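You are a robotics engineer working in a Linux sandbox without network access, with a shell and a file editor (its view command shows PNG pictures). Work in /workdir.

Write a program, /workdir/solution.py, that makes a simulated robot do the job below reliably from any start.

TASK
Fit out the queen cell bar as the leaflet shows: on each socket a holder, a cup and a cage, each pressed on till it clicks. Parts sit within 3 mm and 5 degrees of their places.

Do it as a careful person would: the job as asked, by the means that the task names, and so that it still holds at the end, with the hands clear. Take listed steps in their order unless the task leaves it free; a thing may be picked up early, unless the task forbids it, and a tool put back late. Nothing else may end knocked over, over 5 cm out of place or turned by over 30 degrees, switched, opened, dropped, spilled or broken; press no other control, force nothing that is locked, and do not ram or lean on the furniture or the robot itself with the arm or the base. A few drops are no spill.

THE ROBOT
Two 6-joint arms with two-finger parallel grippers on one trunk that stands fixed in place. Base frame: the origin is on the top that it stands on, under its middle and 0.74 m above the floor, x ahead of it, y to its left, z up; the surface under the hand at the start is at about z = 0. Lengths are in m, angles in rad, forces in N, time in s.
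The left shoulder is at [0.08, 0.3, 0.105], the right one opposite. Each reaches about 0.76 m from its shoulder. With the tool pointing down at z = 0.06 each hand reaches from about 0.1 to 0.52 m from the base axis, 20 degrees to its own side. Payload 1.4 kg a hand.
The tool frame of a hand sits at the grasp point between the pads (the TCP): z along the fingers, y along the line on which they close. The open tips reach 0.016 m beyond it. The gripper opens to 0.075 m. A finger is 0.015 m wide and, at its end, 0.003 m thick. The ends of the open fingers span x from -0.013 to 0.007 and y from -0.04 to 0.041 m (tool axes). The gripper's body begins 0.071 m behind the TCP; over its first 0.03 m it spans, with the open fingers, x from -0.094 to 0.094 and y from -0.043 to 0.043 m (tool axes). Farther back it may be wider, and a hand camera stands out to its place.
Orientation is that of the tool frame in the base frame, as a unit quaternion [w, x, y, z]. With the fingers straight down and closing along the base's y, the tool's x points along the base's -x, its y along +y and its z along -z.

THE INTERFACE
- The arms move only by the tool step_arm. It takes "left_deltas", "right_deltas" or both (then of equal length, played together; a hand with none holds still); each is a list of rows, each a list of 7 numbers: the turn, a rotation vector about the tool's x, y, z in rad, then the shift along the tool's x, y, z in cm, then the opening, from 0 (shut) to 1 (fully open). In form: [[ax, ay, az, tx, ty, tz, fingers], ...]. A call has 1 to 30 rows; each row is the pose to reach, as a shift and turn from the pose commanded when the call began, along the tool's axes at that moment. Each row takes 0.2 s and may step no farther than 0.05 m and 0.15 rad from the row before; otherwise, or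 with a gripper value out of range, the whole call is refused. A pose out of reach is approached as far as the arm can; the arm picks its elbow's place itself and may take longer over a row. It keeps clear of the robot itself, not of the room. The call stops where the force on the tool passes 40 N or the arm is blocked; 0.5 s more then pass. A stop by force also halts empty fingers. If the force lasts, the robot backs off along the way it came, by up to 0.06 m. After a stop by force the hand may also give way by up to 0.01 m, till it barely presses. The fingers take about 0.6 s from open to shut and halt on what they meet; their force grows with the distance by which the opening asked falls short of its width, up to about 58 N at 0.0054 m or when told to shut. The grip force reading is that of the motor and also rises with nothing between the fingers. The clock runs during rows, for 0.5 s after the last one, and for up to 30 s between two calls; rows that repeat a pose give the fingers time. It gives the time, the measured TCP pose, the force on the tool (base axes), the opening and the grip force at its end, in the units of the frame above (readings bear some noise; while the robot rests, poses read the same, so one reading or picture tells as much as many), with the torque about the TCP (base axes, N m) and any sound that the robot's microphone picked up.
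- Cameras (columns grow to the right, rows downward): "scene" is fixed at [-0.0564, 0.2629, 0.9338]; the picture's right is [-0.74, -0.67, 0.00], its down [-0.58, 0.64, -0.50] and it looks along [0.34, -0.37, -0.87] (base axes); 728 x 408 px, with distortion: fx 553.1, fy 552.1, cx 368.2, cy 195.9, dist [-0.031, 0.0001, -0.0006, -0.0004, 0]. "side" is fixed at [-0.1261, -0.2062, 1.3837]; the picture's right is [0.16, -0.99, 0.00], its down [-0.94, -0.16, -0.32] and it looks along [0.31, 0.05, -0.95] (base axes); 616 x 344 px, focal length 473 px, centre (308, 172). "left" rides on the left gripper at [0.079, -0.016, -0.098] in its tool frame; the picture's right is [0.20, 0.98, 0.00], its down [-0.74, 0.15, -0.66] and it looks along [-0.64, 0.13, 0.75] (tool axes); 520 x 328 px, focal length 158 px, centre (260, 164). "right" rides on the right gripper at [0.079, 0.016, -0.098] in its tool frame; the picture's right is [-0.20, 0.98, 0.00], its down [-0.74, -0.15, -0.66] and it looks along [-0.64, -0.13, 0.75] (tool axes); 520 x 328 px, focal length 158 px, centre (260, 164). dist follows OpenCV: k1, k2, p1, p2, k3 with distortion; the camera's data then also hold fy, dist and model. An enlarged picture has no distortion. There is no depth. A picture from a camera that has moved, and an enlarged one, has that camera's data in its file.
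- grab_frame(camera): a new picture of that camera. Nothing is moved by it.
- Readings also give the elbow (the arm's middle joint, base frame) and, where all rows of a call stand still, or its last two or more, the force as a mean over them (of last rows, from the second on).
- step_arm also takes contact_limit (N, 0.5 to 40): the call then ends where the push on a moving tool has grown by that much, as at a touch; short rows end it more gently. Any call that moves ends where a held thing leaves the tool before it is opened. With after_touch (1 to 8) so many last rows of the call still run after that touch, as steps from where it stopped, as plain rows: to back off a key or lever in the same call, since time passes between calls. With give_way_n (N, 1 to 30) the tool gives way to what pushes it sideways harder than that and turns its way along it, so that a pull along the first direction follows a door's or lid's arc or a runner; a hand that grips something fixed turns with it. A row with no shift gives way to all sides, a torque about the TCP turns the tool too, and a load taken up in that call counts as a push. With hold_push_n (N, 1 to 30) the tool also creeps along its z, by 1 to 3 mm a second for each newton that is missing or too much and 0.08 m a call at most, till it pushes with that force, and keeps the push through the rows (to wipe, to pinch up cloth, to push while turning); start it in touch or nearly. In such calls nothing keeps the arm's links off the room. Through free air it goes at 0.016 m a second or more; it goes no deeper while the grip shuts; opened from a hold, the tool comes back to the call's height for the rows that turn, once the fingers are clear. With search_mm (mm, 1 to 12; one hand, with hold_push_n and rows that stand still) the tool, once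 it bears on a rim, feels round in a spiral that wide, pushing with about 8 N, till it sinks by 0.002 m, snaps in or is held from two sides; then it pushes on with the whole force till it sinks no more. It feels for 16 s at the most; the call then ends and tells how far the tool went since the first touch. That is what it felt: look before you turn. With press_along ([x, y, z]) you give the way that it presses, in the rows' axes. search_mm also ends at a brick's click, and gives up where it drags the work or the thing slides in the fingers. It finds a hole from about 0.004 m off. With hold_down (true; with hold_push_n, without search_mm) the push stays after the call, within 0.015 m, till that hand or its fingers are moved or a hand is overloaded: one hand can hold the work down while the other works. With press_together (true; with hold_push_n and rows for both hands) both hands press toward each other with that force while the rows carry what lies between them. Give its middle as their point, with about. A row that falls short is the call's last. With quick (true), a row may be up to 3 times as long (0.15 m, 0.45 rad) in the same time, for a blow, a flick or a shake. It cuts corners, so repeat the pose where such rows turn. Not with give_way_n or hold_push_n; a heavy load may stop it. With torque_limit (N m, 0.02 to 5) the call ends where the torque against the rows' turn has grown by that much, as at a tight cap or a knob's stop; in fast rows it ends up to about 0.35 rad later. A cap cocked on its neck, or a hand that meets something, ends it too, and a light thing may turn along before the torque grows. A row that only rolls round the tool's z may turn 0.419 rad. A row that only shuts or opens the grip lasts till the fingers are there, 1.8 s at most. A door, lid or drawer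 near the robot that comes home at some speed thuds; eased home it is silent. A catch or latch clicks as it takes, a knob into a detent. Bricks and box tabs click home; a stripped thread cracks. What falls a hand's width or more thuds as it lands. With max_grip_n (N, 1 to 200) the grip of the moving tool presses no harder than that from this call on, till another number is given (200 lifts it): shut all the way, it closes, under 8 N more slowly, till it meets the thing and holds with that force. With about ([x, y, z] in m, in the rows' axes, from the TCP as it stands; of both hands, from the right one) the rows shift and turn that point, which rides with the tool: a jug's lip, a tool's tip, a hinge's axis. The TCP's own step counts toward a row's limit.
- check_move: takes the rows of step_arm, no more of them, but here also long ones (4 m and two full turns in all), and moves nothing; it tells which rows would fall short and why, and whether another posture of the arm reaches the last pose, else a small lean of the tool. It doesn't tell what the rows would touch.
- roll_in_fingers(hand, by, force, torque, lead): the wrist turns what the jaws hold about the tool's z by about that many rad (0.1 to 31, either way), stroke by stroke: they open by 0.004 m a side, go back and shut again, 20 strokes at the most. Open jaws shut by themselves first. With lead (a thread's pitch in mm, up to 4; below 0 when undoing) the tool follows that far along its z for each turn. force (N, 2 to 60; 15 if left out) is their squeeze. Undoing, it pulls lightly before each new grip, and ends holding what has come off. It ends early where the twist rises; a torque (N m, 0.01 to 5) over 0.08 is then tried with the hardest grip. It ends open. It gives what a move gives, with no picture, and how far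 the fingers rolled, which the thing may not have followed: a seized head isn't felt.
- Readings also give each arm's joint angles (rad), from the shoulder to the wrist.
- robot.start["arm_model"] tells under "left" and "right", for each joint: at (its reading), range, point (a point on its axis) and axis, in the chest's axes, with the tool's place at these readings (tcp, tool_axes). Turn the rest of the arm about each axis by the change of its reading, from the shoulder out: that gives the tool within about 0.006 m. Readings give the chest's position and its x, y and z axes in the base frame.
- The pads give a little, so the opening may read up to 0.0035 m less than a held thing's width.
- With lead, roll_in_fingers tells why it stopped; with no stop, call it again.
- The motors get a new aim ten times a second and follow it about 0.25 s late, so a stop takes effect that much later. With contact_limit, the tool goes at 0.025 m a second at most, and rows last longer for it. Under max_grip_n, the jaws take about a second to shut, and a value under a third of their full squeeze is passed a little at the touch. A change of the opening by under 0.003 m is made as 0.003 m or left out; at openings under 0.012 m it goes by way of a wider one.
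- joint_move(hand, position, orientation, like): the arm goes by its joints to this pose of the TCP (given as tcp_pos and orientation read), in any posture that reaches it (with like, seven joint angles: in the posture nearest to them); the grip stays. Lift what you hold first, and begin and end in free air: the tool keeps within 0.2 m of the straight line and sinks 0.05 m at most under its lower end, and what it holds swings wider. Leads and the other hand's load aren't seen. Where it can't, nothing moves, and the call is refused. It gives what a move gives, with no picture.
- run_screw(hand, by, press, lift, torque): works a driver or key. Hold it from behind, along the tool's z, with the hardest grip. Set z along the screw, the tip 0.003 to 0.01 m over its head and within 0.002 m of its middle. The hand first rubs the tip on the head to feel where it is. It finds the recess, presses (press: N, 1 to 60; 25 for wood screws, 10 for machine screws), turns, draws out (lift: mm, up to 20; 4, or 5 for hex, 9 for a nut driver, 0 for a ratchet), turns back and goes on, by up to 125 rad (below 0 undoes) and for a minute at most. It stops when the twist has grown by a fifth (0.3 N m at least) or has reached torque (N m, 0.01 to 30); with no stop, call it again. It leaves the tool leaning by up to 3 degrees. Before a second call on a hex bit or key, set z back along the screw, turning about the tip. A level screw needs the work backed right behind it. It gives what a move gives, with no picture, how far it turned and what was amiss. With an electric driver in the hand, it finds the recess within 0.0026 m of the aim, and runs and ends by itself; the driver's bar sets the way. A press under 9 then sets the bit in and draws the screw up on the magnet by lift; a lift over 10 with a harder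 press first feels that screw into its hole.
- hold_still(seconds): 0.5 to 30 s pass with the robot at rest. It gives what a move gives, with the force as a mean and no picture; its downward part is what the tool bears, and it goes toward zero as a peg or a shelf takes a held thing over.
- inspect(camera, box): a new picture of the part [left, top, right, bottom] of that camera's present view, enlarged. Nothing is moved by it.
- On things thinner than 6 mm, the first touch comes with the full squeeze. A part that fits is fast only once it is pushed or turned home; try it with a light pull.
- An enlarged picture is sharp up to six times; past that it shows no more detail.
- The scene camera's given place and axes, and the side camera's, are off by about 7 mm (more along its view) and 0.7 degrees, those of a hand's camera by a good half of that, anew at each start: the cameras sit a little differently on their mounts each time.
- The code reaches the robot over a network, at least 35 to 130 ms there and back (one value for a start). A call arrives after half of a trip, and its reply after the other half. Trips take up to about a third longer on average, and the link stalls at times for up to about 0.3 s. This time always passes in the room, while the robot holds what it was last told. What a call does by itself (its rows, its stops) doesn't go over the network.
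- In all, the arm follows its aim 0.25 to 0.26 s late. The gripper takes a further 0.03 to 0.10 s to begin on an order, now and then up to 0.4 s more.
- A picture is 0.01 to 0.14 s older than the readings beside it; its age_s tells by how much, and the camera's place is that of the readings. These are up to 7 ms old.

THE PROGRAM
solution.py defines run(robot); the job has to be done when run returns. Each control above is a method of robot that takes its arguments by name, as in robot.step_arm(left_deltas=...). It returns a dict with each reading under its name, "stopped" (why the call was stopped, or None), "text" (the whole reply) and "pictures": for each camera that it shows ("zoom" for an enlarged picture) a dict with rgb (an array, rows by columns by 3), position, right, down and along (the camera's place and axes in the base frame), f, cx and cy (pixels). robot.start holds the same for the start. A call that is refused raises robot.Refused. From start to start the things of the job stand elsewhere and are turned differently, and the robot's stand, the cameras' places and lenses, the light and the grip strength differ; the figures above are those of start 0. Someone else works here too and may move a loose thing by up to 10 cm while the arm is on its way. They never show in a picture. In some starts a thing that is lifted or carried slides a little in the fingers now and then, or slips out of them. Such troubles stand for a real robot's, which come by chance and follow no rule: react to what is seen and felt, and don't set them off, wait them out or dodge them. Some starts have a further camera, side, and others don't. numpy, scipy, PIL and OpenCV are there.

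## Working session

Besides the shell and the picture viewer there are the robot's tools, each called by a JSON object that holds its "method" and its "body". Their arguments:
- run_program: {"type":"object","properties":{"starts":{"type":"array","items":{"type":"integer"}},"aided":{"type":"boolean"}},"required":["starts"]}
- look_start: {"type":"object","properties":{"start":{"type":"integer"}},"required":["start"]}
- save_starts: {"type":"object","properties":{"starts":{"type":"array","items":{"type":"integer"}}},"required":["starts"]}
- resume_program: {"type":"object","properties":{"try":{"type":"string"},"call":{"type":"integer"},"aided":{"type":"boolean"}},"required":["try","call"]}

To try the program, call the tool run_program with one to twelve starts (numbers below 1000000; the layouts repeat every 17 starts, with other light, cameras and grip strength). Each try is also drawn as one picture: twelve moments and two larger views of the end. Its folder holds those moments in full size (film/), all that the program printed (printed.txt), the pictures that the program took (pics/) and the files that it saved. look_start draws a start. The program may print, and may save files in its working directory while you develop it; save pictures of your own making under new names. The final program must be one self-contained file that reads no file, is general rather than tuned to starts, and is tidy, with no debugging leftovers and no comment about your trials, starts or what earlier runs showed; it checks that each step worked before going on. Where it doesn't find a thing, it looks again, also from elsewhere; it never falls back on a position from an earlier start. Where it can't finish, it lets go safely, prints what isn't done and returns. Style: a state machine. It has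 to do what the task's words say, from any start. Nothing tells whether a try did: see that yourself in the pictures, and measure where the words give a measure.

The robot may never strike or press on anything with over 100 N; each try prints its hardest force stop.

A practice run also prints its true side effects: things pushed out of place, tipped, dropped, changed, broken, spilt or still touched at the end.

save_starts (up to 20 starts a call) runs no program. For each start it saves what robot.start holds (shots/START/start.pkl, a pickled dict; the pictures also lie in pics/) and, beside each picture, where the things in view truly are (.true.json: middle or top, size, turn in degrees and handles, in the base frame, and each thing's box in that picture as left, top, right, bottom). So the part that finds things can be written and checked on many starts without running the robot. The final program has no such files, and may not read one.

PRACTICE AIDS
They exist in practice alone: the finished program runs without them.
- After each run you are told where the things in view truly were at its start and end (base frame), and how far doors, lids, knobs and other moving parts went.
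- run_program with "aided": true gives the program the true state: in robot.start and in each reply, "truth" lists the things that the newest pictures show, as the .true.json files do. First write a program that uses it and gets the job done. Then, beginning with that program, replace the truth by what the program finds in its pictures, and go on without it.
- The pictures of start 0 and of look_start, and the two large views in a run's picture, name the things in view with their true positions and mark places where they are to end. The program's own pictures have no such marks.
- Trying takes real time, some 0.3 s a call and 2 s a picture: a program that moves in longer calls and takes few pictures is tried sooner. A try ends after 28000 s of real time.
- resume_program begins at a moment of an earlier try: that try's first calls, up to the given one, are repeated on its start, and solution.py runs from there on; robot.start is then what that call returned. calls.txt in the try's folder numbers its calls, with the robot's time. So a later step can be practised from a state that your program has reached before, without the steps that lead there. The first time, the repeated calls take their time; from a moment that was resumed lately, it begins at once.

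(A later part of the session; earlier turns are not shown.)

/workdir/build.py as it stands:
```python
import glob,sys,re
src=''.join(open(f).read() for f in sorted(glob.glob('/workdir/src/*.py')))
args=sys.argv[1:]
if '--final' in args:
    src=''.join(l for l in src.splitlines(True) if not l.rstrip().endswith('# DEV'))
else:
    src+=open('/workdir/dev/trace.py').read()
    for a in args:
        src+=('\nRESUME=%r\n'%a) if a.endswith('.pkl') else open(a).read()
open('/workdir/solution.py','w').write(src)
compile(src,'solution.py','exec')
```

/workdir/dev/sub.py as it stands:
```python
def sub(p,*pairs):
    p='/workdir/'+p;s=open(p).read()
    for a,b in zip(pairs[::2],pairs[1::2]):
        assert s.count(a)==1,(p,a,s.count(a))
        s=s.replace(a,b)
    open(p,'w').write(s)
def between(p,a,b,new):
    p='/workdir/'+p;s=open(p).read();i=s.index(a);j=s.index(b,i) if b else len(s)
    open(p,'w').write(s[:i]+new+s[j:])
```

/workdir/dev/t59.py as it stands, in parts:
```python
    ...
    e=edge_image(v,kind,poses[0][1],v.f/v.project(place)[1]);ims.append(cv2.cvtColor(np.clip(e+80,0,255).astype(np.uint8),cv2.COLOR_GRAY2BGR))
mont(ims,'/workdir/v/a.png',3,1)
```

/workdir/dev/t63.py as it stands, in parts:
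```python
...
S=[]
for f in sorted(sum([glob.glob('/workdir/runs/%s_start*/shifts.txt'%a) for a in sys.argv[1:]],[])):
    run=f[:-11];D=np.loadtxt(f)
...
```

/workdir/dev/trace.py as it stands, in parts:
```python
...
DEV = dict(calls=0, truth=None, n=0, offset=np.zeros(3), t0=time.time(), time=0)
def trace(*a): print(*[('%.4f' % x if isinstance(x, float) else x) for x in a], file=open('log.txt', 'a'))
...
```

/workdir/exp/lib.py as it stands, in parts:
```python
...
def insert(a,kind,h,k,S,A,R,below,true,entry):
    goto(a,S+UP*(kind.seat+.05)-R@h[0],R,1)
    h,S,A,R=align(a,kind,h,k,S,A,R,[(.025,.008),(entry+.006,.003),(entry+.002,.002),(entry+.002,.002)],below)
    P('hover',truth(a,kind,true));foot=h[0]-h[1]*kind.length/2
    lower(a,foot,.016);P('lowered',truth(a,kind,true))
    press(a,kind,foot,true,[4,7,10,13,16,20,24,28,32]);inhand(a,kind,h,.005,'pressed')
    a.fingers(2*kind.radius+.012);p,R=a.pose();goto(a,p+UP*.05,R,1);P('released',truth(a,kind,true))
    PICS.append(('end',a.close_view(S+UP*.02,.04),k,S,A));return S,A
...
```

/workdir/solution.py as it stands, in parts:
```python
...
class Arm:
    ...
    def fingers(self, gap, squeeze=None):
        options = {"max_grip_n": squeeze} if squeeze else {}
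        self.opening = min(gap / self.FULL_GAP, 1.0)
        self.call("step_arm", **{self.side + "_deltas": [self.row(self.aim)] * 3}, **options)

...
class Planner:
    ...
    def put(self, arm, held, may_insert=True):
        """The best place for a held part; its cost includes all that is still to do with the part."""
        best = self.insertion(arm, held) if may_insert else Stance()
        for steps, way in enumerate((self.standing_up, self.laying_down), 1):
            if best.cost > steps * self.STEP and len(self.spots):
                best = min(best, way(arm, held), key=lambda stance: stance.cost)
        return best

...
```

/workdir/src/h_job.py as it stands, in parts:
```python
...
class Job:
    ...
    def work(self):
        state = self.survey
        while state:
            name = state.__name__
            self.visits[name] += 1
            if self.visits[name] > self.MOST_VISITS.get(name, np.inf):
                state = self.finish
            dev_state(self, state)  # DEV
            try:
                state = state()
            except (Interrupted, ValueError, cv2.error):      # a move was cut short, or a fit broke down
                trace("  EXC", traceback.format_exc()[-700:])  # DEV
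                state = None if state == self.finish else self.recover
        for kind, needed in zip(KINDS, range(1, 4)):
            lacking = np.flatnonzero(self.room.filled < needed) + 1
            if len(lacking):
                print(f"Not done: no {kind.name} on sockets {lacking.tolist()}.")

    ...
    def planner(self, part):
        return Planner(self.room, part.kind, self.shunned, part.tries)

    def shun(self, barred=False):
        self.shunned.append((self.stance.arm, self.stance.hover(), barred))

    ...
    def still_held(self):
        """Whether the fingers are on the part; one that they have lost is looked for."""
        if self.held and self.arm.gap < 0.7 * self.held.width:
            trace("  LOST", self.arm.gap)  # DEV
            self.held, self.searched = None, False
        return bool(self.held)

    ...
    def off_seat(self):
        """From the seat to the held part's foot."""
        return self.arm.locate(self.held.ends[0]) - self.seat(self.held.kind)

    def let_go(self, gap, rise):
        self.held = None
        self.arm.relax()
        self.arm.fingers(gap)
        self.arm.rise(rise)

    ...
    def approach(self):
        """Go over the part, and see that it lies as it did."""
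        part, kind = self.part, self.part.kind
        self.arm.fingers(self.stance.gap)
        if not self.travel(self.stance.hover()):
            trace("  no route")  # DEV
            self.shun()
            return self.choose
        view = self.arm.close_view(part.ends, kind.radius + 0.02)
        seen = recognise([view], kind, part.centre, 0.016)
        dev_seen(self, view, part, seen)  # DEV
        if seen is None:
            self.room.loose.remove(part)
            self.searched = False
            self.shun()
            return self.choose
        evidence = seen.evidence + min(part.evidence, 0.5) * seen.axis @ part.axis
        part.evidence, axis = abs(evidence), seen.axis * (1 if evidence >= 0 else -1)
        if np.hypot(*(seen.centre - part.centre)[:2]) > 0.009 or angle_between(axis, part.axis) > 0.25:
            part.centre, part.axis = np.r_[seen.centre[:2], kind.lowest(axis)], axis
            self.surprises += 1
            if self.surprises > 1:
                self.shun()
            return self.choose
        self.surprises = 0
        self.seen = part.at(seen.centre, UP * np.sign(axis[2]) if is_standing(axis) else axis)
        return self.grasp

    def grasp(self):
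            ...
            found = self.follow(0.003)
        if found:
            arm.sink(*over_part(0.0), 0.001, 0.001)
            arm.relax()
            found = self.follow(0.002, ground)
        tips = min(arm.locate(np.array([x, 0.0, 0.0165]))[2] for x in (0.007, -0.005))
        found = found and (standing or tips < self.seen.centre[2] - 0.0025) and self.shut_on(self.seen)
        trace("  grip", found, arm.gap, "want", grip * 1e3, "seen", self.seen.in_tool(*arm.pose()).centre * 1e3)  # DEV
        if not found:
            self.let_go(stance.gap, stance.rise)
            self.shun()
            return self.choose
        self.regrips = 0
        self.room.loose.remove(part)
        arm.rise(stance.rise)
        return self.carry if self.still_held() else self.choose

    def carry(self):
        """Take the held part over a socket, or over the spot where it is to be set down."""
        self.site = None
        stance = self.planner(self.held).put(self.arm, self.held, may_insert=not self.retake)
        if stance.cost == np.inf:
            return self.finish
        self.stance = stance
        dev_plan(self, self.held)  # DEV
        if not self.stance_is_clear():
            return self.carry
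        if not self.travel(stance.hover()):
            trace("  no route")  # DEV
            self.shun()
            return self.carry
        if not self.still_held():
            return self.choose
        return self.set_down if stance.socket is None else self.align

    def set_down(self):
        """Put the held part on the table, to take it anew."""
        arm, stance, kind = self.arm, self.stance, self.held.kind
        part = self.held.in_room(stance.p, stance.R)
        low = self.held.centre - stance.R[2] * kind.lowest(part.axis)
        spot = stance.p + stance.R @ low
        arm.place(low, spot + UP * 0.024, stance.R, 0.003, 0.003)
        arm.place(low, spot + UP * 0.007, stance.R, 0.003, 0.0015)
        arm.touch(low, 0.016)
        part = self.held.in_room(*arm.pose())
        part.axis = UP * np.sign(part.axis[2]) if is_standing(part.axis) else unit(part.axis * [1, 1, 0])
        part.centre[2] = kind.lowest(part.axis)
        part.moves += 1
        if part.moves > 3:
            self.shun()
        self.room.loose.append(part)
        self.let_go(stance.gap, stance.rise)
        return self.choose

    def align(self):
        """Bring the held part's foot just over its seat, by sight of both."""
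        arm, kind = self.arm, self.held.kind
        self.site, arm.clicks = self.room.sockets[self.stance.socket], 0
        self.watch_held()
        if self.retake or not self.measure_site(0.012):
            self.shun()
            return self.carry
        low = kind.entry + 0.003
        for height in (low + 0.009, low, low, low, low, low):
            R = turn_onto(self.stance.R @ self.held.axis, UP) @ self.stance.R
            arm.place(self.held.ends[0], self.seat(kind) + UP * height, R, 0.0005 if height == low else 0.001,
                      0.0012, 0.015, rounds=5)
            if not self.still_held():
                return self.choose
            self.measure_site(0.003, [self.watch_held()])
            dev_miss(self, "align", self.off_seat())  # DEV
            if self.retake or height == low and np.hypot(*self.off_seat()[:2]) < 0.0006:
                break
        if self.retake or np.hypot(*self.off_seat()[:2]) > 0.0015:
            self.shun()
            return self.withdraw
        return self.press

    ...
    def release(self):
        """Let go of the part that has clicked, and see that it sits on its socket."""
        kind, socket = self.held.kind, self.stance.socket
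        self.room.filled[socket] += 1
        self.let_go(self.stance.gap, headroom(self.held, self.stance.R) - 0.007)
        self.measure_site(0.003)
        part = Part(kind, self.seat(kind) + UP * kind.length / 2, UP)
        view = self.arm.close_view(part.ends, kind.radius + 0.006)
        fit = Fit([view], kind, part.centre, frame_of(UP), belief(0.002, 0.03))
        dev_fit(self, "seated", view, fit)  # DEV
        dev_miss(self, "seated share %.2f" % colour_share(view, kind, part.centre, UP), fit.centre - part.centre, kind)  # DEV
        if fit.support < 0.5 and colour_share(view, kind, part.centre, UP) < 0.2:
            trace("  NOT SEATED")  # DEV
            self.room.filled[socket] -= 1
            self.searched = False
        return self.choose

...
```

```bash
cd /workdir; python3 - <<'E'
import sys; sys.path.insert(0,'dev')
from sub import sub
sub('src/h_job.py',
'''            except (Interrupted, ValueError, cv2.error):      # a move was cut short, or a fit broke down
''','''            except (Interrupted, ValueError, cv2.error) as trouble:      # a move or a fit broke down
                print(f"The step '{name}' was cut short: {trouble}")
''',
'''            trace("  LOST", self.arm.gap)  # DEV
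''','''            trace("  LOST", self.arm.gap)  # DEV
            print(f"A {self.held.kind.name} slipped out of the fingers.")
''',
'''        if seen is None:
''','''        if seen is None:
            print(f"No {kind.name} shows where one was expected.")
''',
'''        if not found:
            self.let_go(stance.gap, stance.rise)
''','''        if not found:
            print(f"A grip on a {kind.name} didn't succeed.")
            self.let_go(stance.gap, stance.rise)
''',
'''            trace("  NOT SEATED")  # DEV
''','''            trace("  NOT SEATED")  # DEV
            print(f"The {kind.name} doesn't show on socket {socket + 1}.")
''',
'''        if self.retake or np.hypot(*self.off_seat()[:2]) > 0.0015:
            self.shun()
''','''        if self.retake or np.hypot(*self.off_seat()[:2]) > 0.0015:
            self.shun()
''',
'''        stance = self.planner(self.held).put(self.arm, self.held, may_insert=not self.retake)
''','''        stance = self.planner(self.held).put(self.arm, self.held, may_insert=not self.retake)
''',
'''        part.moves += 1
''','''        if self.retake:
            print(f"A {kind.name} that shifted in the fingers or wouldn't go on is set down, to be taken anew.")
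        part.moves += 1
''')
E
python3 build.py --final; python3 dev/lint.py; awk 'length>120' solution.py; cp solution.py final_v1.py; sed -n 1,20p solution.py
```

```text
unused local edges {'up'}
unused local edges {'up', 'eye'}
attrs set()
once []
undefined set()
"""Fits out the queen cell bar: a holder, a cup and a cage on each of its five sockets.

The hand cameras survey the table, which also calibrates the arms. Then one part after another is
taken by sight, stood up if it lies, lined up over a socket and pressed down till it clicks.
The state machine is the class Job, at the end of this file.
"""

import copy
from collections import Counter
from contextlib import suppress
from functools import cached_property

import cv2
import numpy as np
from scipy import ndimage
from scipy.spatial.transform import Rotation

UP = np.array([0.0, 0.0, 1.0])
TOOL_DOWN = np.diag([-1.0, 1.0, -1.0])
RANDOM = np.random.default_rng(1)
```

{"method": "run_program", "body": {"starts": [34,35,36,37,38,39,40,41], "aided": false}}

```text
start 34: the program ran to its end; ended at 2543 s after 2943 calls; force stops 0; side effects: none; picture: runs/037_start34/film.png
truly, at the start (base frame, m): cup holder middle [0.316, -0.032, 0.008], turned -165.0 degrees; cell cage middle [0.324, 0.038, 0.012], turned 161.0 degrees; cup holder middle [0.432, -0.169, 0.008], turned 177.0 degrees; queen cell cup middle [0.26, 0.051, 0.006], turned -66.0 degrees; cell cage middle [0.207, -0.55, 0.012], turned -149.0 degrees; cup holder middle [0.367, 0.173, 0.008], turned -149.0 degrees; queen cell cup middle [0.462, -0.306, 0.006], turned -175.0 degrees; cell cage middle [0.319, -0.215, 0.012], turned 107.0 degrees; cup holder middle [0.465, 0.058, 0.008], turned -5.0 degrees; queen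 cell cup middle [0.397, 0.068, 0.006], turned 55.0 degrees; cell cage middle [0.429, -0.091, 0.012], turned 141.0 degrees; cup holder middle [0.548, 0.096, 0.008], turned 151.0 degrees; queen cell cup middle [0.406, -0.282, 0.006], turned -50.0 degrees; cell cage middle [0.429, -0.427, 0.012], turned -33.0 degrees; leaflet middle [0.612, -0.244, 0.133], turned -97.0 degrees; cell bar middle [0.235, -0.18, 0.024], turned -90.0 degrees
truly, at the end (base frame, m): cup holder middle [0.235, -0.123, 0.035], turned -105.0 degrees; cell cage middle [0.235, -0.068, 0.071], turned -39.0 degrees; cup holder middle [0.235, -0.067, 0.035], turned -93.0 degrees; cell cage middle [0.235, -0.124, 0.071], turned -151.0 degrees; cup holder middle [0.235, -0.235, 0.035], turned -171.0 degrees; cell cage middle [0.235, -0.18, 0.071], turned -23.0 degrees; cup holder middle [0.235, -0.18, 0.035], turned -169.0 degrees; queen cell cup middle [0.235, -0.124, 0.045], turned 147.0 degrees; cell cage middle [0.235, -0.236, 0.071], turned -13.0 degrees; cup holder middle [0.235, -0.292, 0.035], turned 158.0 degrees; queen cell cup middle [0.235, -0.068, 0.045], turned 24.0 degrees; cell cage middle [0.235, -0.292, 0.071], turned -163.0 degrees; cell bar middle [0.235, -0.18, 0.024], turned -90.0 degrees; leaflet middle [0.612, -0.244, 0.133], turned -97.0 degrees; enamel mug middle [0.66, 0.32, 0.04], turned -60.0 degrees
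No cup shows where one was expected.
A cup that shifted in the fingers or wouldn't go on is set down, to be taken anew.
No cage shows where one was expected.

start 35: the program ran to its end; ended at 3315 s after 3899 calls; force stops 0; side effects: none; picture: runs/037_start35/film.png
truly, at the start (base frame, m): cup holder middle [0.233, 0.193, 0.008], turned 73.0 degrees; queen cell cup middle [0.394, 0.077, 0.006], turned -86.0 degrees; cell cage middle [0.284, -0.376, 0.012], turned -176.0 degrees; cup holder middle [0.285, 0.069, 0.008], turned -167.0 degrees; queen cell cup middle [0.523, 0.11, 0.006], turned -114.0 degrees; cell cage middle [0.325, -0.029, 0.012], turned -27.0 degrees; cup holder middle [0.317, -0.156, 0.008], turned -135.0 degrees; queen cell cup middle [0.41, -0.119, 0.006], turned 104.0 degrees; cell cage middle [0.417, -0.4, 0.012], turned 41.0 degrees; cup holder middle [0.346, 0.067, 0.008], turned -73.0 degrees; queen cell cup middle [0.275, -0.175, 0.006], turned -142.0 degrees; cell cage middle [0.286, -0.296, 0.033], turned -75.0 degrees; cup holder middle [0.454, -0.12, 0.008], turned 99.0 degrees; queen cell cup middle [0.397, -0.169, 0.006], turned 179.0 degrees; cell cage middle [0.284, -0.242, 0.011], turned -167.0 degrees; leaflet middle [0.601, -0.235, 0.133], turned -96.0 degrees
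truly, at the end (base frame, m): cup holder middle [0.235, -0.292, 0.035], turned -145.0 degrees; queen cell cup middle [0.235, -0.124, 0.045], turned 139.0 degrees; cell cage middle [0.235, -0.068, 0.071], turned 142.0 degrees; cup holder middle [0.235, -0.124, 0.035], turned -122.0 degrees; queen cell cup middle [0.235, -0.236, 0.045], turned 110.0 degrees; cell cage middle [0.235, -0.124, 0.071], turned 163.0 degrees; cup holder middle [0.235, -0.068, 0.035], turned -61.0 degrees; cell cage middle [0.235, -0.18, 0.071], turned -44.0 degrees; cup holder middle [0.235, -0.236, 0.035], turned 122.0 degrees; queen cell cup middle [0.235, -0.292, 0.045], turned -99.0 degrees; cell cage middle [0.235, -0.236, 0.071], turned -11.0 degrees; cup holder middle [0.235, -0.18, 0.035], turned 174.0 degrees; queen cell cup middle [0.235, -0.18, 0.045], turned 133.0 degrees; cell cage middle [0.235, -0.292, 0.071], turned -35.0 degrees; cell bar middle [0.235, -0.18, 0.024], turned -90.0 degrees; leaflet middle [0.601, -0.235, 0.133], turned -96.0 degrees
A cup that shifted in the fingers or wouldn't go on is set down, to be taken anew.
A cup that shifted in the fingers or wouldn't go on is set down, to be taken anew.
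A cup that shifted in the fingers or wouldn't go on is set down, to be taken anew.
No cup shows where one was expected.
A grip on a cup didn't succeed.
A grip on a cup didn't succeed.
A grip on a cup didn't succeed.
A grip on a cup didn't succeed.
A grip on a cup didn't succeed.

start 36: the program ran to its end; ended at 2652 s after 3157 calls; force stops 0; side effects: none; picture: runs/037_start36/film.png
truly, at the start (base frame, m): cup holder middle [0.377, 0.2, 0.008], turned 110.0 degrees; queen cell cup middle [0.112, -0.085, 0.006], turned -32.0 degrees; cell cage middle [0.289, -0.38, 0.011], turned 155.0 degrees; cup holder middle [0.404, 0.019, 0.008], turned 100.0 degrees; queen cell cup middle [0.435, -0.043, 0.006], turned -114.0 degrees; cell cage middle [0.464, -0.467, 0.012], turned 25.0 degrees; cup holder middle [0.444, -0.224, 0.008], turned 54.0 degrees; queen cell cup middle [0.361, 0.012, 0.006], turned 123.0 degrees; cell cage middle [0.256, -0.549, 0.012], turned -42.0 degrees; cup holder middle [0.307, -0.184, 0.008], turned -129.0 degrees; queen cell cup middle [0.42, -0.307, 0.006], turned -122.0 degrees; cell cage middle [0.159, -0.456, 0.012], turned 58.0 degrees; cup holder middle [0.38, -0.144, 0.008], turned 44.0 degrees; queen cell cup middle [0.298, -0.266, 0.006], turned 65.0 degrees; cell cage middle [0.338, -0.618, 0.012], turned 144.0 degrees; cell bar middle [0.235, -0.23, 0.024], turned -90.0 degrees
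truly, at the end (base frame, m): cup holder middle [0.235, -0.118, 0.035], turned 50.0 degrees; queen cell cup middle [0.235, -0.118, 0.045], turned -43.0 degrees; cell cage middle [0.235, -0.118, 0.071], turned 14.0 degrees; cup holder middle [0.235, -0.342, 0.035], turned 175.0 degrees; cell cage middle [0.235, -0.174, 0.071], turned -99.0 degrees; cup holder middle [0.235, -0.174, 0.035], turned -66.0 degrees; queen cell cup middle [0.235, -0.286, 0.045], turned 175.0 degrees; cell cage middle [0.235, -0.23, 0.071], turned -97.0 degrees; cup holder middle [0.235, -0.286, 0.035], turned -174.0 degrees; queen cell cup middle [0.235, -0.174, 0.045], turned -52.0 degrees; cell cage middle [0.235, -0.286, 0.071], turned -83.0 degrees; cup holder middle [0.235, -0.23, 0.035], turned -91.0 degrees; queen cell cup middle [0.235, -0.342, 0.045], turned 116.0 degrees; cell cage middle [0.235, -0.342, 0.071], turned 133.0 degrees; cell bar middle [0.235, -0.23, 0.024], turned -90.0 degrees; leaflet middle [0.593, -0.168, 0.133], turned -86.0 degrees
No holder shows where one was expected.
A grip on a cup didn't succeed.

start 37: the program ran to its end; ended at 2764 s after 3692 calls; force stops 0; side effects: none; picture: runs/037_start37/film.png
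truly, at the start (base frame, m): cup holder middle [0.245, -0.131, 0.008], turned -51.0 degrees; queen cell cup middle [0.267, 0.168, 0.006], turned -71.0 degrees; cell cage middle [0.32, -0.283, 0.012], turned 78.0 degrees; cup holder middle [0.098, 0.095, 0.008], turned 142.0 degrees; queen cell cup middle [0.324, 0.047, 0.006], turned -163.0 degrees; cell cage middle [0.239, -0.062, 0.012], turned -91.0 degrees; cup holder middle [0.345, 0.005, 0.008], turned 62.0 degrees; queen cell cup middle [0.283, 0.001, 0.006], turned 133.0 degrees; cell cage middle [0.195, -0.383, 0.011], turned -32.0 degrees; cup holder middle [0.221, 0.136, 0.008], turned 175.0 degrees; queen cell cup middle [0.334, -0.364, 0.006], turned -117.0 degrees; cell cage middle [0.119, -0.488, 0.012], turned 138.0 degrees; cup holder middle [0.271, -0.177, 0.008], turned -172.0 degrees; queen cell cup middle [0.323, 0.169, 0.006], turned -37.0 degrees; cell cage middle [0.12, -0.586, 0.012], turned 168.0 degrees; enamel mug middle [0.56, 0.27, 0.04], turned -60.0 degrees
truly, at the end (base frame, m): cup holder middle [0.135, -0.174, 0.035], turned 10.0 degrees; cell cage middle [0.135, -0.118, 0.071], turned 91.0 degrees; cup holder middle [0.135, -0.23, 0.035], turned 157.0 degrees; cell cage middle [0.135, -0.174, 0.071], turned -37.0 degrees; cup holder middle [0.135, -0.342, 0.035], turned -148.0 degrees; cell cage middle [0.135, -0.23, 0.071], turned 130.0 degrees; cup holder middle [0.135, -0.286, 0.035], turned -28.0 degrees; cell cage middle [0.135, -0.286, 0.071], turned -76.0 degrees; cup holder middle [0.135, -0.118, 0.035], turned -98.0 degrees; cell cage middle [0.135, -0.342, 0.071], turned 9.0 degrees; cell bar middle [0.135, -0.23, 0.024], turned -90.0 degrees; leaflet middle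 [0.511, -0.122, 0.133], turned -82.0 degrees; enamel mug middle [0.56, 0.27, 0.04], turned -60.0 degrees
A cage that shifted in the fingers or wouldn't go on is set down, to be taken anew.

start 38: the program ran to its end; ended at 2471 s after 2999 calls; force stops 0; side effects: none; picture: runs/037_start38/film.png
truly, at the start (base frame, m): cup holder middle [0.092, 0.015, 0.008], turned 154.0 degrees; queen cell cup middle [0.383, -0.019, 0.006], turned -39.0 degrees; cell cage middle [0.223, -0.485, 0.012], turned -32.0 degrees; cup holder middle [0.481, 0.165, 0.008], turned -132.0 degrees; queen cell cup middle [0.304, -0.195, 0.006], turned 2.0 degrees; cell cage middle [0.436, -0.43, 0.012], turned -28.0 degrees; cup holder middle [0.372, 0.039, 0.008], turned -130.0 degrees; queen cell cup middle [0.351, -0.077, 0.006], turned -9.0 degrees; cell cage middle [0.312, -0.263, 0.018], turned -174.0 degrees; cup holder middle [0.256, 0.164, 0.008], turned -61.0 degrees; queen cell cup middle [0.332, 0.205, 0.006], turned 1.0 degrees; cell cage middle [0.427, -0.299, 0.012], turned 74.0 degrees; cup holder middle [0.45, 0.065, 0.008], turned 173.0 degrees; queen cell cup middle [0.299, 0.178, 0.006], turned -131.0 degrees; cell cage middle [0.359, -0.634, 0.012], turned -147.0 degrees; cell bar middle [0.235, -0.18, 0.024], turned -90.0 degrees
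truly, at the end (base frame, m): cup holder middle [0.235, -0.18, 0.035], turned 79.0 degrees; cell cage middle [0.235, -0.068, 0.071], turned -30.0 degrees; cup holder middle [0.235, -0.292, 0.035], turned -178.0 degrees; cell cage middle [0.235, -0.124, 0.071], turned -31.0 degrees; cup holder middle [0.235, -0.235, 0.035], turned -70.0 degrees; cell cage middle [0.235, -0.18, 0.071], turned 113.0 degrees; cup holder middle [0.235, -0.068, 0.035], turned 89.0 degrees; queen cell cup middle [0.235, -0.124, 0.045], turned 35.0 degrees; cell cage middle [0.235, -0.236, 0.071], turned -117.0 degrees; cup holder middle [0.235, -0.124, 0.035], turned -112.0 degrees; queen cell cup middle [0.235, -0.236, 0.045], turned 13.0 degrees; cell cage middle [0.235, -0.292, 0.071], turned -30.0 degrees; cell bar middle [0.235, -0.18, 0.024], turned -90.0 degrees; leaflet middle [0.586, -0.107, 0.133], turned -91.0 degrees; enamel mug middle [0.66, 0.32, 0.04], turned -60.0 degrees
A holder that shifted in the fingers or wouldn't go on is set down, to be taken anew.
No cage shows where one was expected.

start 39: the program ran to its end; ended at 3554 s after 4121 calls; force stops 0; side effects: none; picture: runs/037_start39/film.png
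truly, at the start (base frame, m): cup holder middle [0.277, 0.206, 0.008], turned 18.0 degrees; queen cell cup middle [0.424, -0.06, 0.006], turned 83.0 degrees; cell cage middle [0.331, -0.16, 0.012], turned -42.0 degrees; cup holder middle [0.297, -0.096, 0.008], turned 112.0 degrees; queen cell cup middle [0.36, -0.046, 0.006], turned -140.0 degrees; cell cage middle [0.426, -0.121, 0.012], turned 22.0 degrees; cup holder middle [0.43, -0.189, 0.008], turned -114.0 degrees; queen cell cup middle [0.382, 0.061, 0.006], turned 39.0 degrees; cell cage middle [0.281, -0.496, 0.012], turned 43.0 degrees; cup holder middle [0.188, -0.214, 0.008], turned -172.0 degrees; queen cell cup middle [0.354, 0.132, 0.006], turned -8.0 degrees; cell cage middle [0.178, -0.396, 0.012], turned 47.0 degrees; cup holder middle [0.407, -0.257, 0.008], turned -99.0 degrees; queen cell cup middle [0.366, -0.102, 0.006], turned 174.0 degrees; cell cage middle [0.287, -0.375, 0.012], turned -177.0 degrees; leaflet middle [0.599, -0.174, 0.133], turned -97.0 degrees
truly, at the end (base frame, m): cup holder middle [0.235, -0.13, 0.035], turned 168.0 degrees; queen cell cup middle [0.235, -0.186, 0.045], turned -65.0 degrees; cell cage middle [0.235, -0.018, 0.071], turned 124.0 degrees; cup holder middle [0.235, -0.018, 0.035], turned 142.0 degrees; queen cell cup middle [0.235, -0.242, 0.045], turned -136.0 degrees; cell cage middle [0.235, -0.074, 0.071], turned 111.0 degrees; cup holder middle [0.235, -0.074, 0.035], turned -24.0 degrees; queen cell cup middle [0.235, -0.13, 0.045], turned 107.0 degrees; cell cage middle [0.235, -0.13, 0.071], turned -88.0 degrees; cup holder middle [0.235, -0.186, 0.035], turned 22.0 degrees; queen cell cup middle [0.235, -0.018, 0.045], turned 30.0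 degrees; cell cage middle [0.235, -0.186, 0.071], turned -90.0 degrees; cup holder middle [0.235, -0.242, 0.035], turned -9.0 degrees; queen cell cup middle [0.235, -0.074, 0.045], turned 113.0 degrees; cell cage middle [0.235, -0.242, 0.071], turned -78.0 degrees; cell bar middle [0.235, -0.13, 0.024], turned -90.0 degrees
A grip on a cup didn't succeed.
A grip on a cup didn't succeed.
A grip on a cup didn't succeed.

start 40: the program ran to its end; ended at 2583 s after 3030 calls; force stops 0; side effects: none; picture: runs/037_start40/film.png
truly, at the start (base frame, m): cup holder middle [0.335, 0.001, 0.008], turned 28.0 degrees; queen cell cup middle [0.321, 0.116, 0.006], turned -58.0 degrees; cell cage middle [0.412, -0.149, 0.012], turned -57.0 degrees; cup holder middle [0.175, 0.134, 0.008], turned 75.0 degrees; queen cell cup middle [0.402, -0.073, 0.006], turned -141.0 degrees; cell cage middle [0.321, -0.21, 0.012], turned -62.0 degrees; cup holder middle [0.121, 0.075, 0.008], turned -50.0 degrees; queen cell cup middle [0.432, 0.165, 0.006], turned 156.0 degrees; cell cage middle [0.41, -0.565, 0.012], turned -29.0 degrees; cup holder middle [0.401, -0.207, 0.008], turned -45.0 degrees; queen cell cup middle [0.449, 0.078, 0.006], turned -71.0 degrees; cell cage middle [0.455, -0.425, 0.012], turned -2.0 degrees; cup holder middle [0.422, -0.305, 0.008], turned -36.0 degrees; queen cell cup middle [0.288, -0.287, 0.006], turned 2.0 degrees; cell cage middle [0.399, -0.378, 0.011], turned -63.0 degrees; cell bar middle [0.235, -0.18, 0.024], turned -90.0 degrees
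truly, at the end (base frame, m): cup holder middle [0.235, -0.124, 0.035], turned 88.0 degrees; queen cell cup middle [0.235, -0.124, 0.045], turned 119.0 degrees; cell cage middle [0.235, -0.068, 0.071], turned 136.0 degrees; cup holder middle [0.235, -0.292, 0.035], turned -98.0 degrees; cell cage middle [0.235, -0.124, 0.071], turned 135.0 degrees; cup holder middle [0.235, -0.236, 0.035], turned -36.0 degrees; queen cell cup middle [0.235, -0.18, 0.045], turned -36.0 degrees; cell cage middle [0.235, -0.18, 0.071], turned 110.0 degrees; cup holder middle [0.235, -0.18, 0.035], turned 44.0 degrees; queen cell cup middle [0.235, -0.068, 0.045], turned 108.0 degrees; cell cage middle [0.235, -0.236, 0.071], turned -86.0 degrees; cup holder middle [0.235, -0.068, 0.035], turned 70.0 degrees; queen cell cup middle [0.235, -0.292, 0.045], turned -14.0 degrees; cell cage middle [0.235, -0.292, 0.071], turned 142.0 degrees; cell bar middle [0.235, -0.18, 0.024], turned -90.0 degrees; leaflet middle [0.609, -0.185, 0.133], turned -84.0 degrees
A grip on a cage didn't succeed.
A grip on a cage didn't succeed.

start 41: the program ran to its end; ended at 2918 s after 3254 calls; force stops 0; side effects: none; picture: runs/037_start41/film.png
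truly, at the start (base frame, m): cup holder middle [0.405, 0.297, 0.008], turned 111.0 degrees; queen cell cup middle [0.431, 0.208, 0.006], turned 27.0 degrees; cell cage middle [0.14, 0.043, 0.012], turned 57.0 degrees; cup holder middle [0.459, 0.375, 0.008], turned -51.0 degrees; queen cell cup middle [0.339, 0.537, 0.006], turned 94.0 degrees; cell cage middle [0.357, 0.17, 0.012], turned -173.0 degrees; cup holder middle [0.46, 0.458, 0.008], turned -165.0 degrees; queen cell cup middle [0.289, 0.167, 0.006], turned -176.0 degrees; cell cage middle [0.284, -0.001, 0.011], turned 166.0 degrees; cup holder middle [0.45, 0.54, 0.008], turned 21.0 degrees; cell cage middle [0.136, -0.147, 0.012], turned -125.0 degrees; cup holder middle [0.336, 0.259, 0.008], turned -122.0 degrees; queen cell cup middle [0.303, 0.104, 0.006], turned 57.0 degrees; cell cage middle [0.398, -0.222, 0.012], turned 108.0 degrees; cell bar middle [0.235, 0.17, 0.024], turned -90.0 degrees; leaflet middle [0.598, 0.07, 0.133], turned -102.0 degrees
truly, at the end (base frame, m): cup holder middle [0.235, 0.282, 0.035], turned 6.0 degrees; queen cell cup middle [0.235, 0.114, 0.045], turned -88.0 degrees; cell cage middle [0.235, 0.282, 0.071], turned -86.0 degrees; cup holder middle [0.235, 0.169, 0.035], turned -170.0 degrees; queen cell cup middle [0.235, 0.058, 0.045], turned -48.0 degrees; cell cage middle [0.235, 0.226, 0.071], turned 133.0 degrees; cup holder middle [0.235, 0.114, 0.035], turned 60.0 degrees; cell cage middle [0.235, 0.17, 0.071], turned 14.0 degrees; cup holder middle [0.235, 0.058, 0.035], turned 96.0 degrees; cell cage middle [0.235, 0.114, 0.071], turned 156.0 degrees; cup holder middle [0.235, 0.226, 0.035], turned 115.0 degrees; queen cell cup middle [0.235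, 0.226, 0.045], turned 88.0 degrees; cell cage middle [0.235, 0.058, 0.071], turned 154.0 degrees; cell bar middle [0.235, 0.17, 0.024], turned -90.0 degrees; leaflet middle [0.598, 0.07, 0.133], turned -102.0 degrees; clogged escape middle [0.265, -0.72, 0.008], turned 0.0 degrees
No holder shows where one was expected.
A grip on a cup didn't succeed.
A cup that shifted in the fingers or wouldn't go on is set down, to be taken anew.
A grip on a cage didn't succeed.
A grip on a cage didn't succeed.
```

```bash
cd /workdir; ls runs/037_start37 runs/037_start37/film; ls runs/037_start37/pics | tail -6; ls runs/037_start37/pics | wc -l; tail -5 runs/037_start37/calls.txt; cat runs/037_start37/pics/$(ls runs/037_start37/pics | grep json | tail -1); awk '{print $4}' runs/037_start37/calls.txt | sort | uniq -c
```

```text
runs/037_start37:
calls.txt
film
film.png
pics
printed.txt
solution.py

runs/037_start37/film:
00_0s.png
01_88s.png
02_140s.png
03_269s.png
04_503s.png
05_687s.png
06_938s.png
07_1155s.png
08_1576s.png
09_2148s.png
10_2382s.png
11_2764s.png
991_zoom.json
991_zoom.png
992_zoom.json
992_zoom.png
995_zoom.json
995_zoom.png
996
3682 2761.2 s hold_still
3683 2761.2 s inspect
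3684 2761.3 s inspect
3685 2762.5 s joint_move
3686 2763.5 s hold_still
{"position": [0.0933, -0.1649, 0.1655], "right": [-0.7118, 0.6999, 0.0584], "down": [0.552, 0.506, 0.6627], "along": [0.4342, 0.5039, -0.7466], "f": 357.3, "cx": 300.7, "cy": 289.5, "age_s": 0.049}    536 check_move
   1155 hold_still
    494 inspect
   1327 joint_move
    174 step_arm
```

View /workdir/runs/037_start37/film.png

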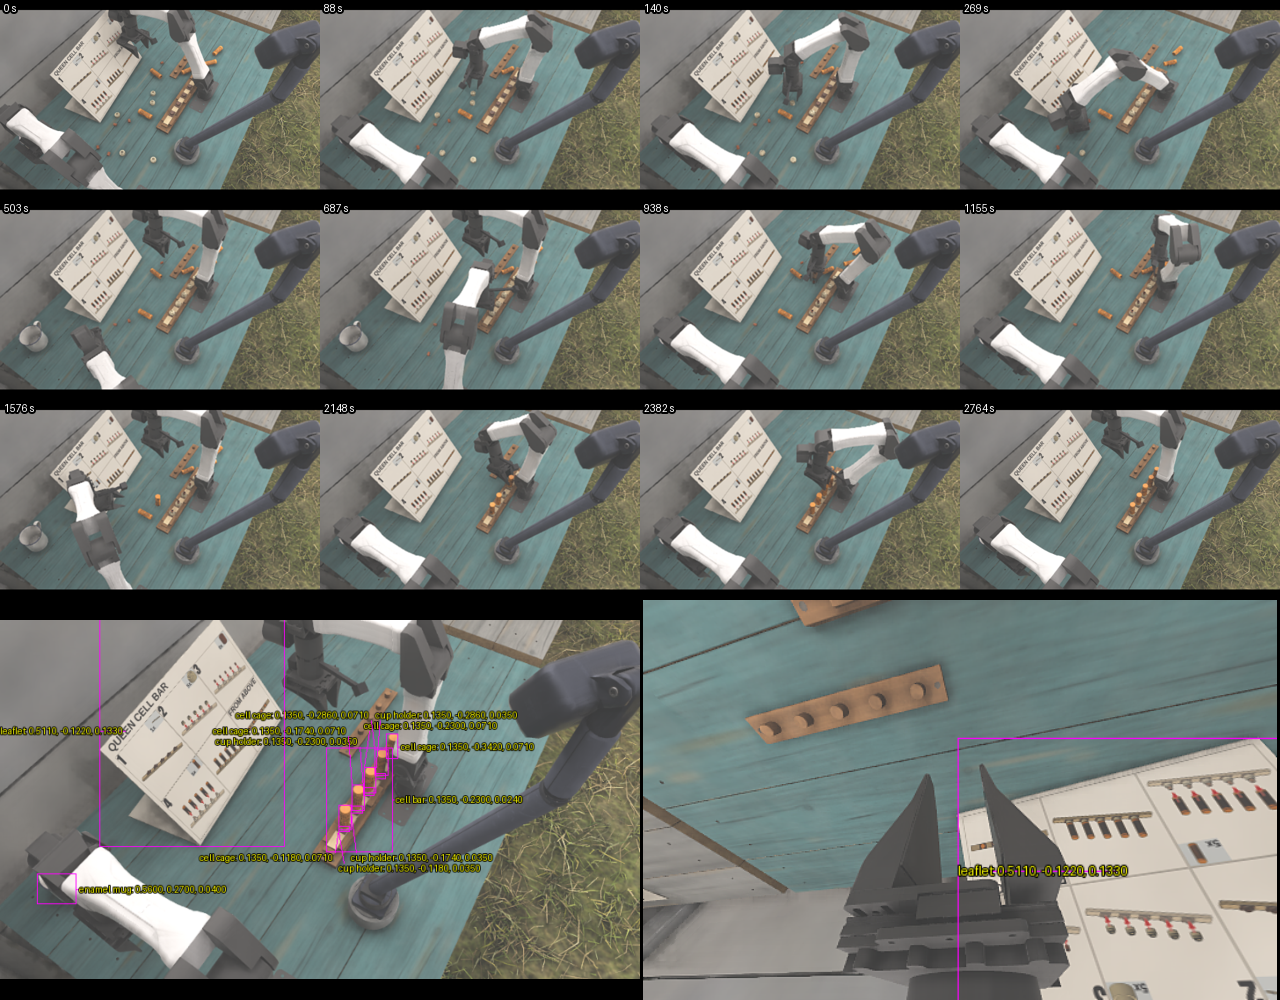

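```bash
cd /workdir; cat > dev/t74.py <<'E'
import sys,glob,re,cv2,numpy as np
rows=[]
for run in sorted(glob.glob('/workdir/runs/%s_start*'%sys.argv[1]))[int(sys.argv[2]):int(sys.argv[3])]:
    C=[l.split() for l in open(run+'/calls.txt') if l[0].isdigit()]
    code=''.join({'joint_move':'j','hold_still':'h','step_arm':'s','inspect':'i','check_move':'c'}[c[3]] for c in C)
    ends=[int(C[m.end()-1][0]) for m in re.finditer(r'jhs(?:[js]h){1,4}ii(?!i)',code)]
    print(run,len(ends),ends)
    tiles=[]
    for n in ends[5:10]:
        im=cv2.imread(glob.glob(run+'/pics/%03d_zoom.png'%n)[0]);h,w=im.shape[:2]
        im=cv2.resize(im[:,(w-h)//2:(w+h)//2],(240,240),interpolation=cv2.INTER_AREA)
        cv2.putText(im,run.split('_')[-1]+' #%d'%n,(3,14),0,.45,(0,255,255),1);tiles.append(im)
    rows.append(np.hstack(tiles))
cv2.imwrite('/workdir/v/a.png',np.vstack(rows))
E
python3 dev/t74.py 037 0 4; cp v/a.png v/b.png;  python3 dev/t74.py 037 4 8
```

```text
/workdir/runs/037_start34 15 [197, 273, 428, 582, 741, 899, 1074, 1261, 1638, 1862, 2050, 2216, 2364, 2703, 2941]
/workdir/runs/037_start38 15 [207, 289, 533, 630, 771, 918, 1096, 1304, 1546, 1748, 2066, 2225, 2490, 2766, 2989]Traceback (most recent call last):
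  File "/workdir/dev/t74.py", line 10, in <module>
    im=cv2.imread(glob.glob(run+'/pics/%03d_zoom.png'%n)[0]);h,w=im.shape[:2]
                  ~~~~~~~~~~~~~~~~~~~~~~~~~~~~~~~~~~~~~~^^^
IndexError: list index out of range
Traceback (most recent call last):
  File "/workdir/dev/t74.py", line 10, in <module>
    im=cv2.imread(glob.glob(run+'/pics/%03d_zoom.png'%n)[0]);h,w=im.shape[:2]
                  ~~~~~~~~~~~~~~~~~~~~~~~~~~~~~~~~~~~~~~^^^
IndexError: list index out of range
```

View /workdir/v/b.png

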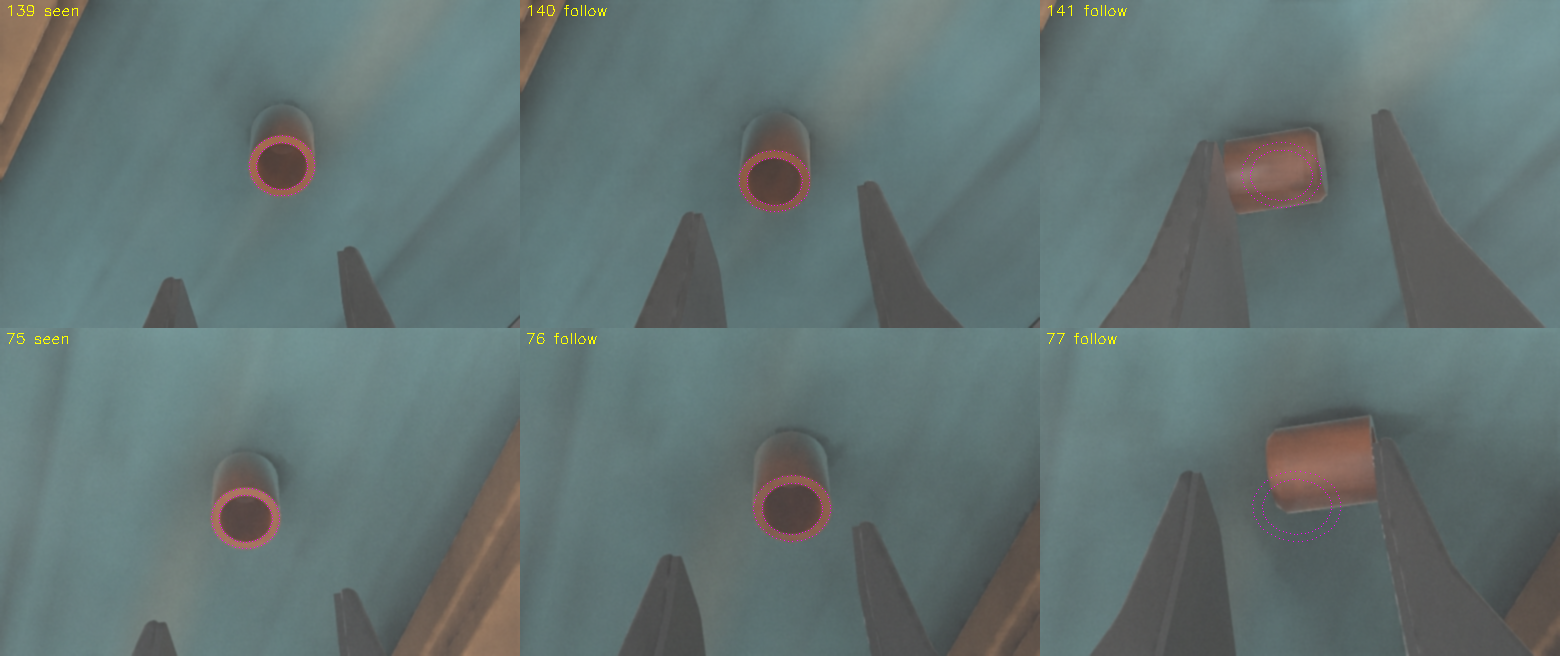

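View /workdir/v/a.png

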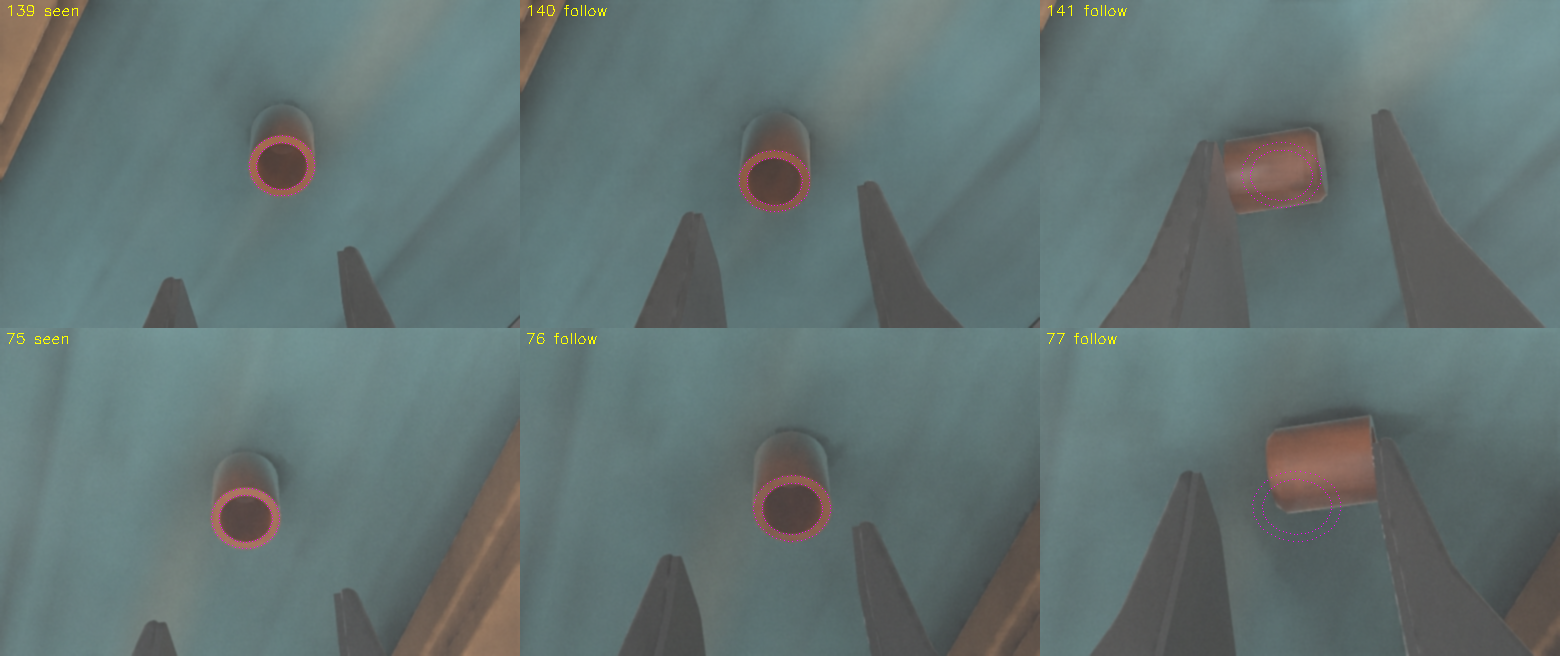

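```bash
cd /workdir; rm v/a.png v/b.png; python3 - <<'E'
import sys; sys.path.insert(0,'dev')
from sub import sub
sub('dev/t74.py',"ends=[int(C[m.end()-1][0]) for","Z=sorted(glob.glob(run+'/pics/*_zoom.png'),key=lambda f:int(f.split('/')[-1].split('_')[0]));assert len(Z)==code.count('i')\n    ends=[code[:m.end()].count('i')-1 for",
"glob.glob(run+'/pics/%03d_zoom.png'%n)[0]","Z[n]")
E
python3 dev/t74.py 037 0 4 && cp v/a.png v/b.png;  python3 dev/t74.py 037 4 8
```

```text
/workdir/runs/037_start34 15 [80, 93, 111, 129, 148, 168, 188, 209, 308, 336, 364, 386, 404, 500, 525]
/workdir/runs/037_start35 15 [84, 97, 110, 127, 145, 167, 187, 227, 288, 392, 415, 448, 472, 513, 788]
/workdir/runs/037_start36 15 [153, 166, 179, 192, 205, 225, 243, 266, 293, 317, 365, 433, 476, 499, 523]
/workdir/runs/037_start37 15 [80, 95, 108, 126, 144, 199, 219, 237, 267, 291, 323, 342, 400, 470, 493]
/workdir/runs/037_start38 15 [82, 95, 130, 143, 161, 179, 201, 224, 255, 278, 328, 346, 381, 466, 490]
/workdir/runs/037_start39 15 [80, 93, 106, 151, 164, 184, 243, 304, 328, 354, 416, 469, 515, 548, 573]
/workdir/runs/037_start40 15 [80, 93, 106, 119, 132, 152, 173, 197, 222, 251, 321, 339, 389, 412, 435]
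/workdir/runs/037_start41 15 [145, 158, 171, 184, 199, 226, 256, 286, 330, 358, 410, 429, 456, 497, 522]
```

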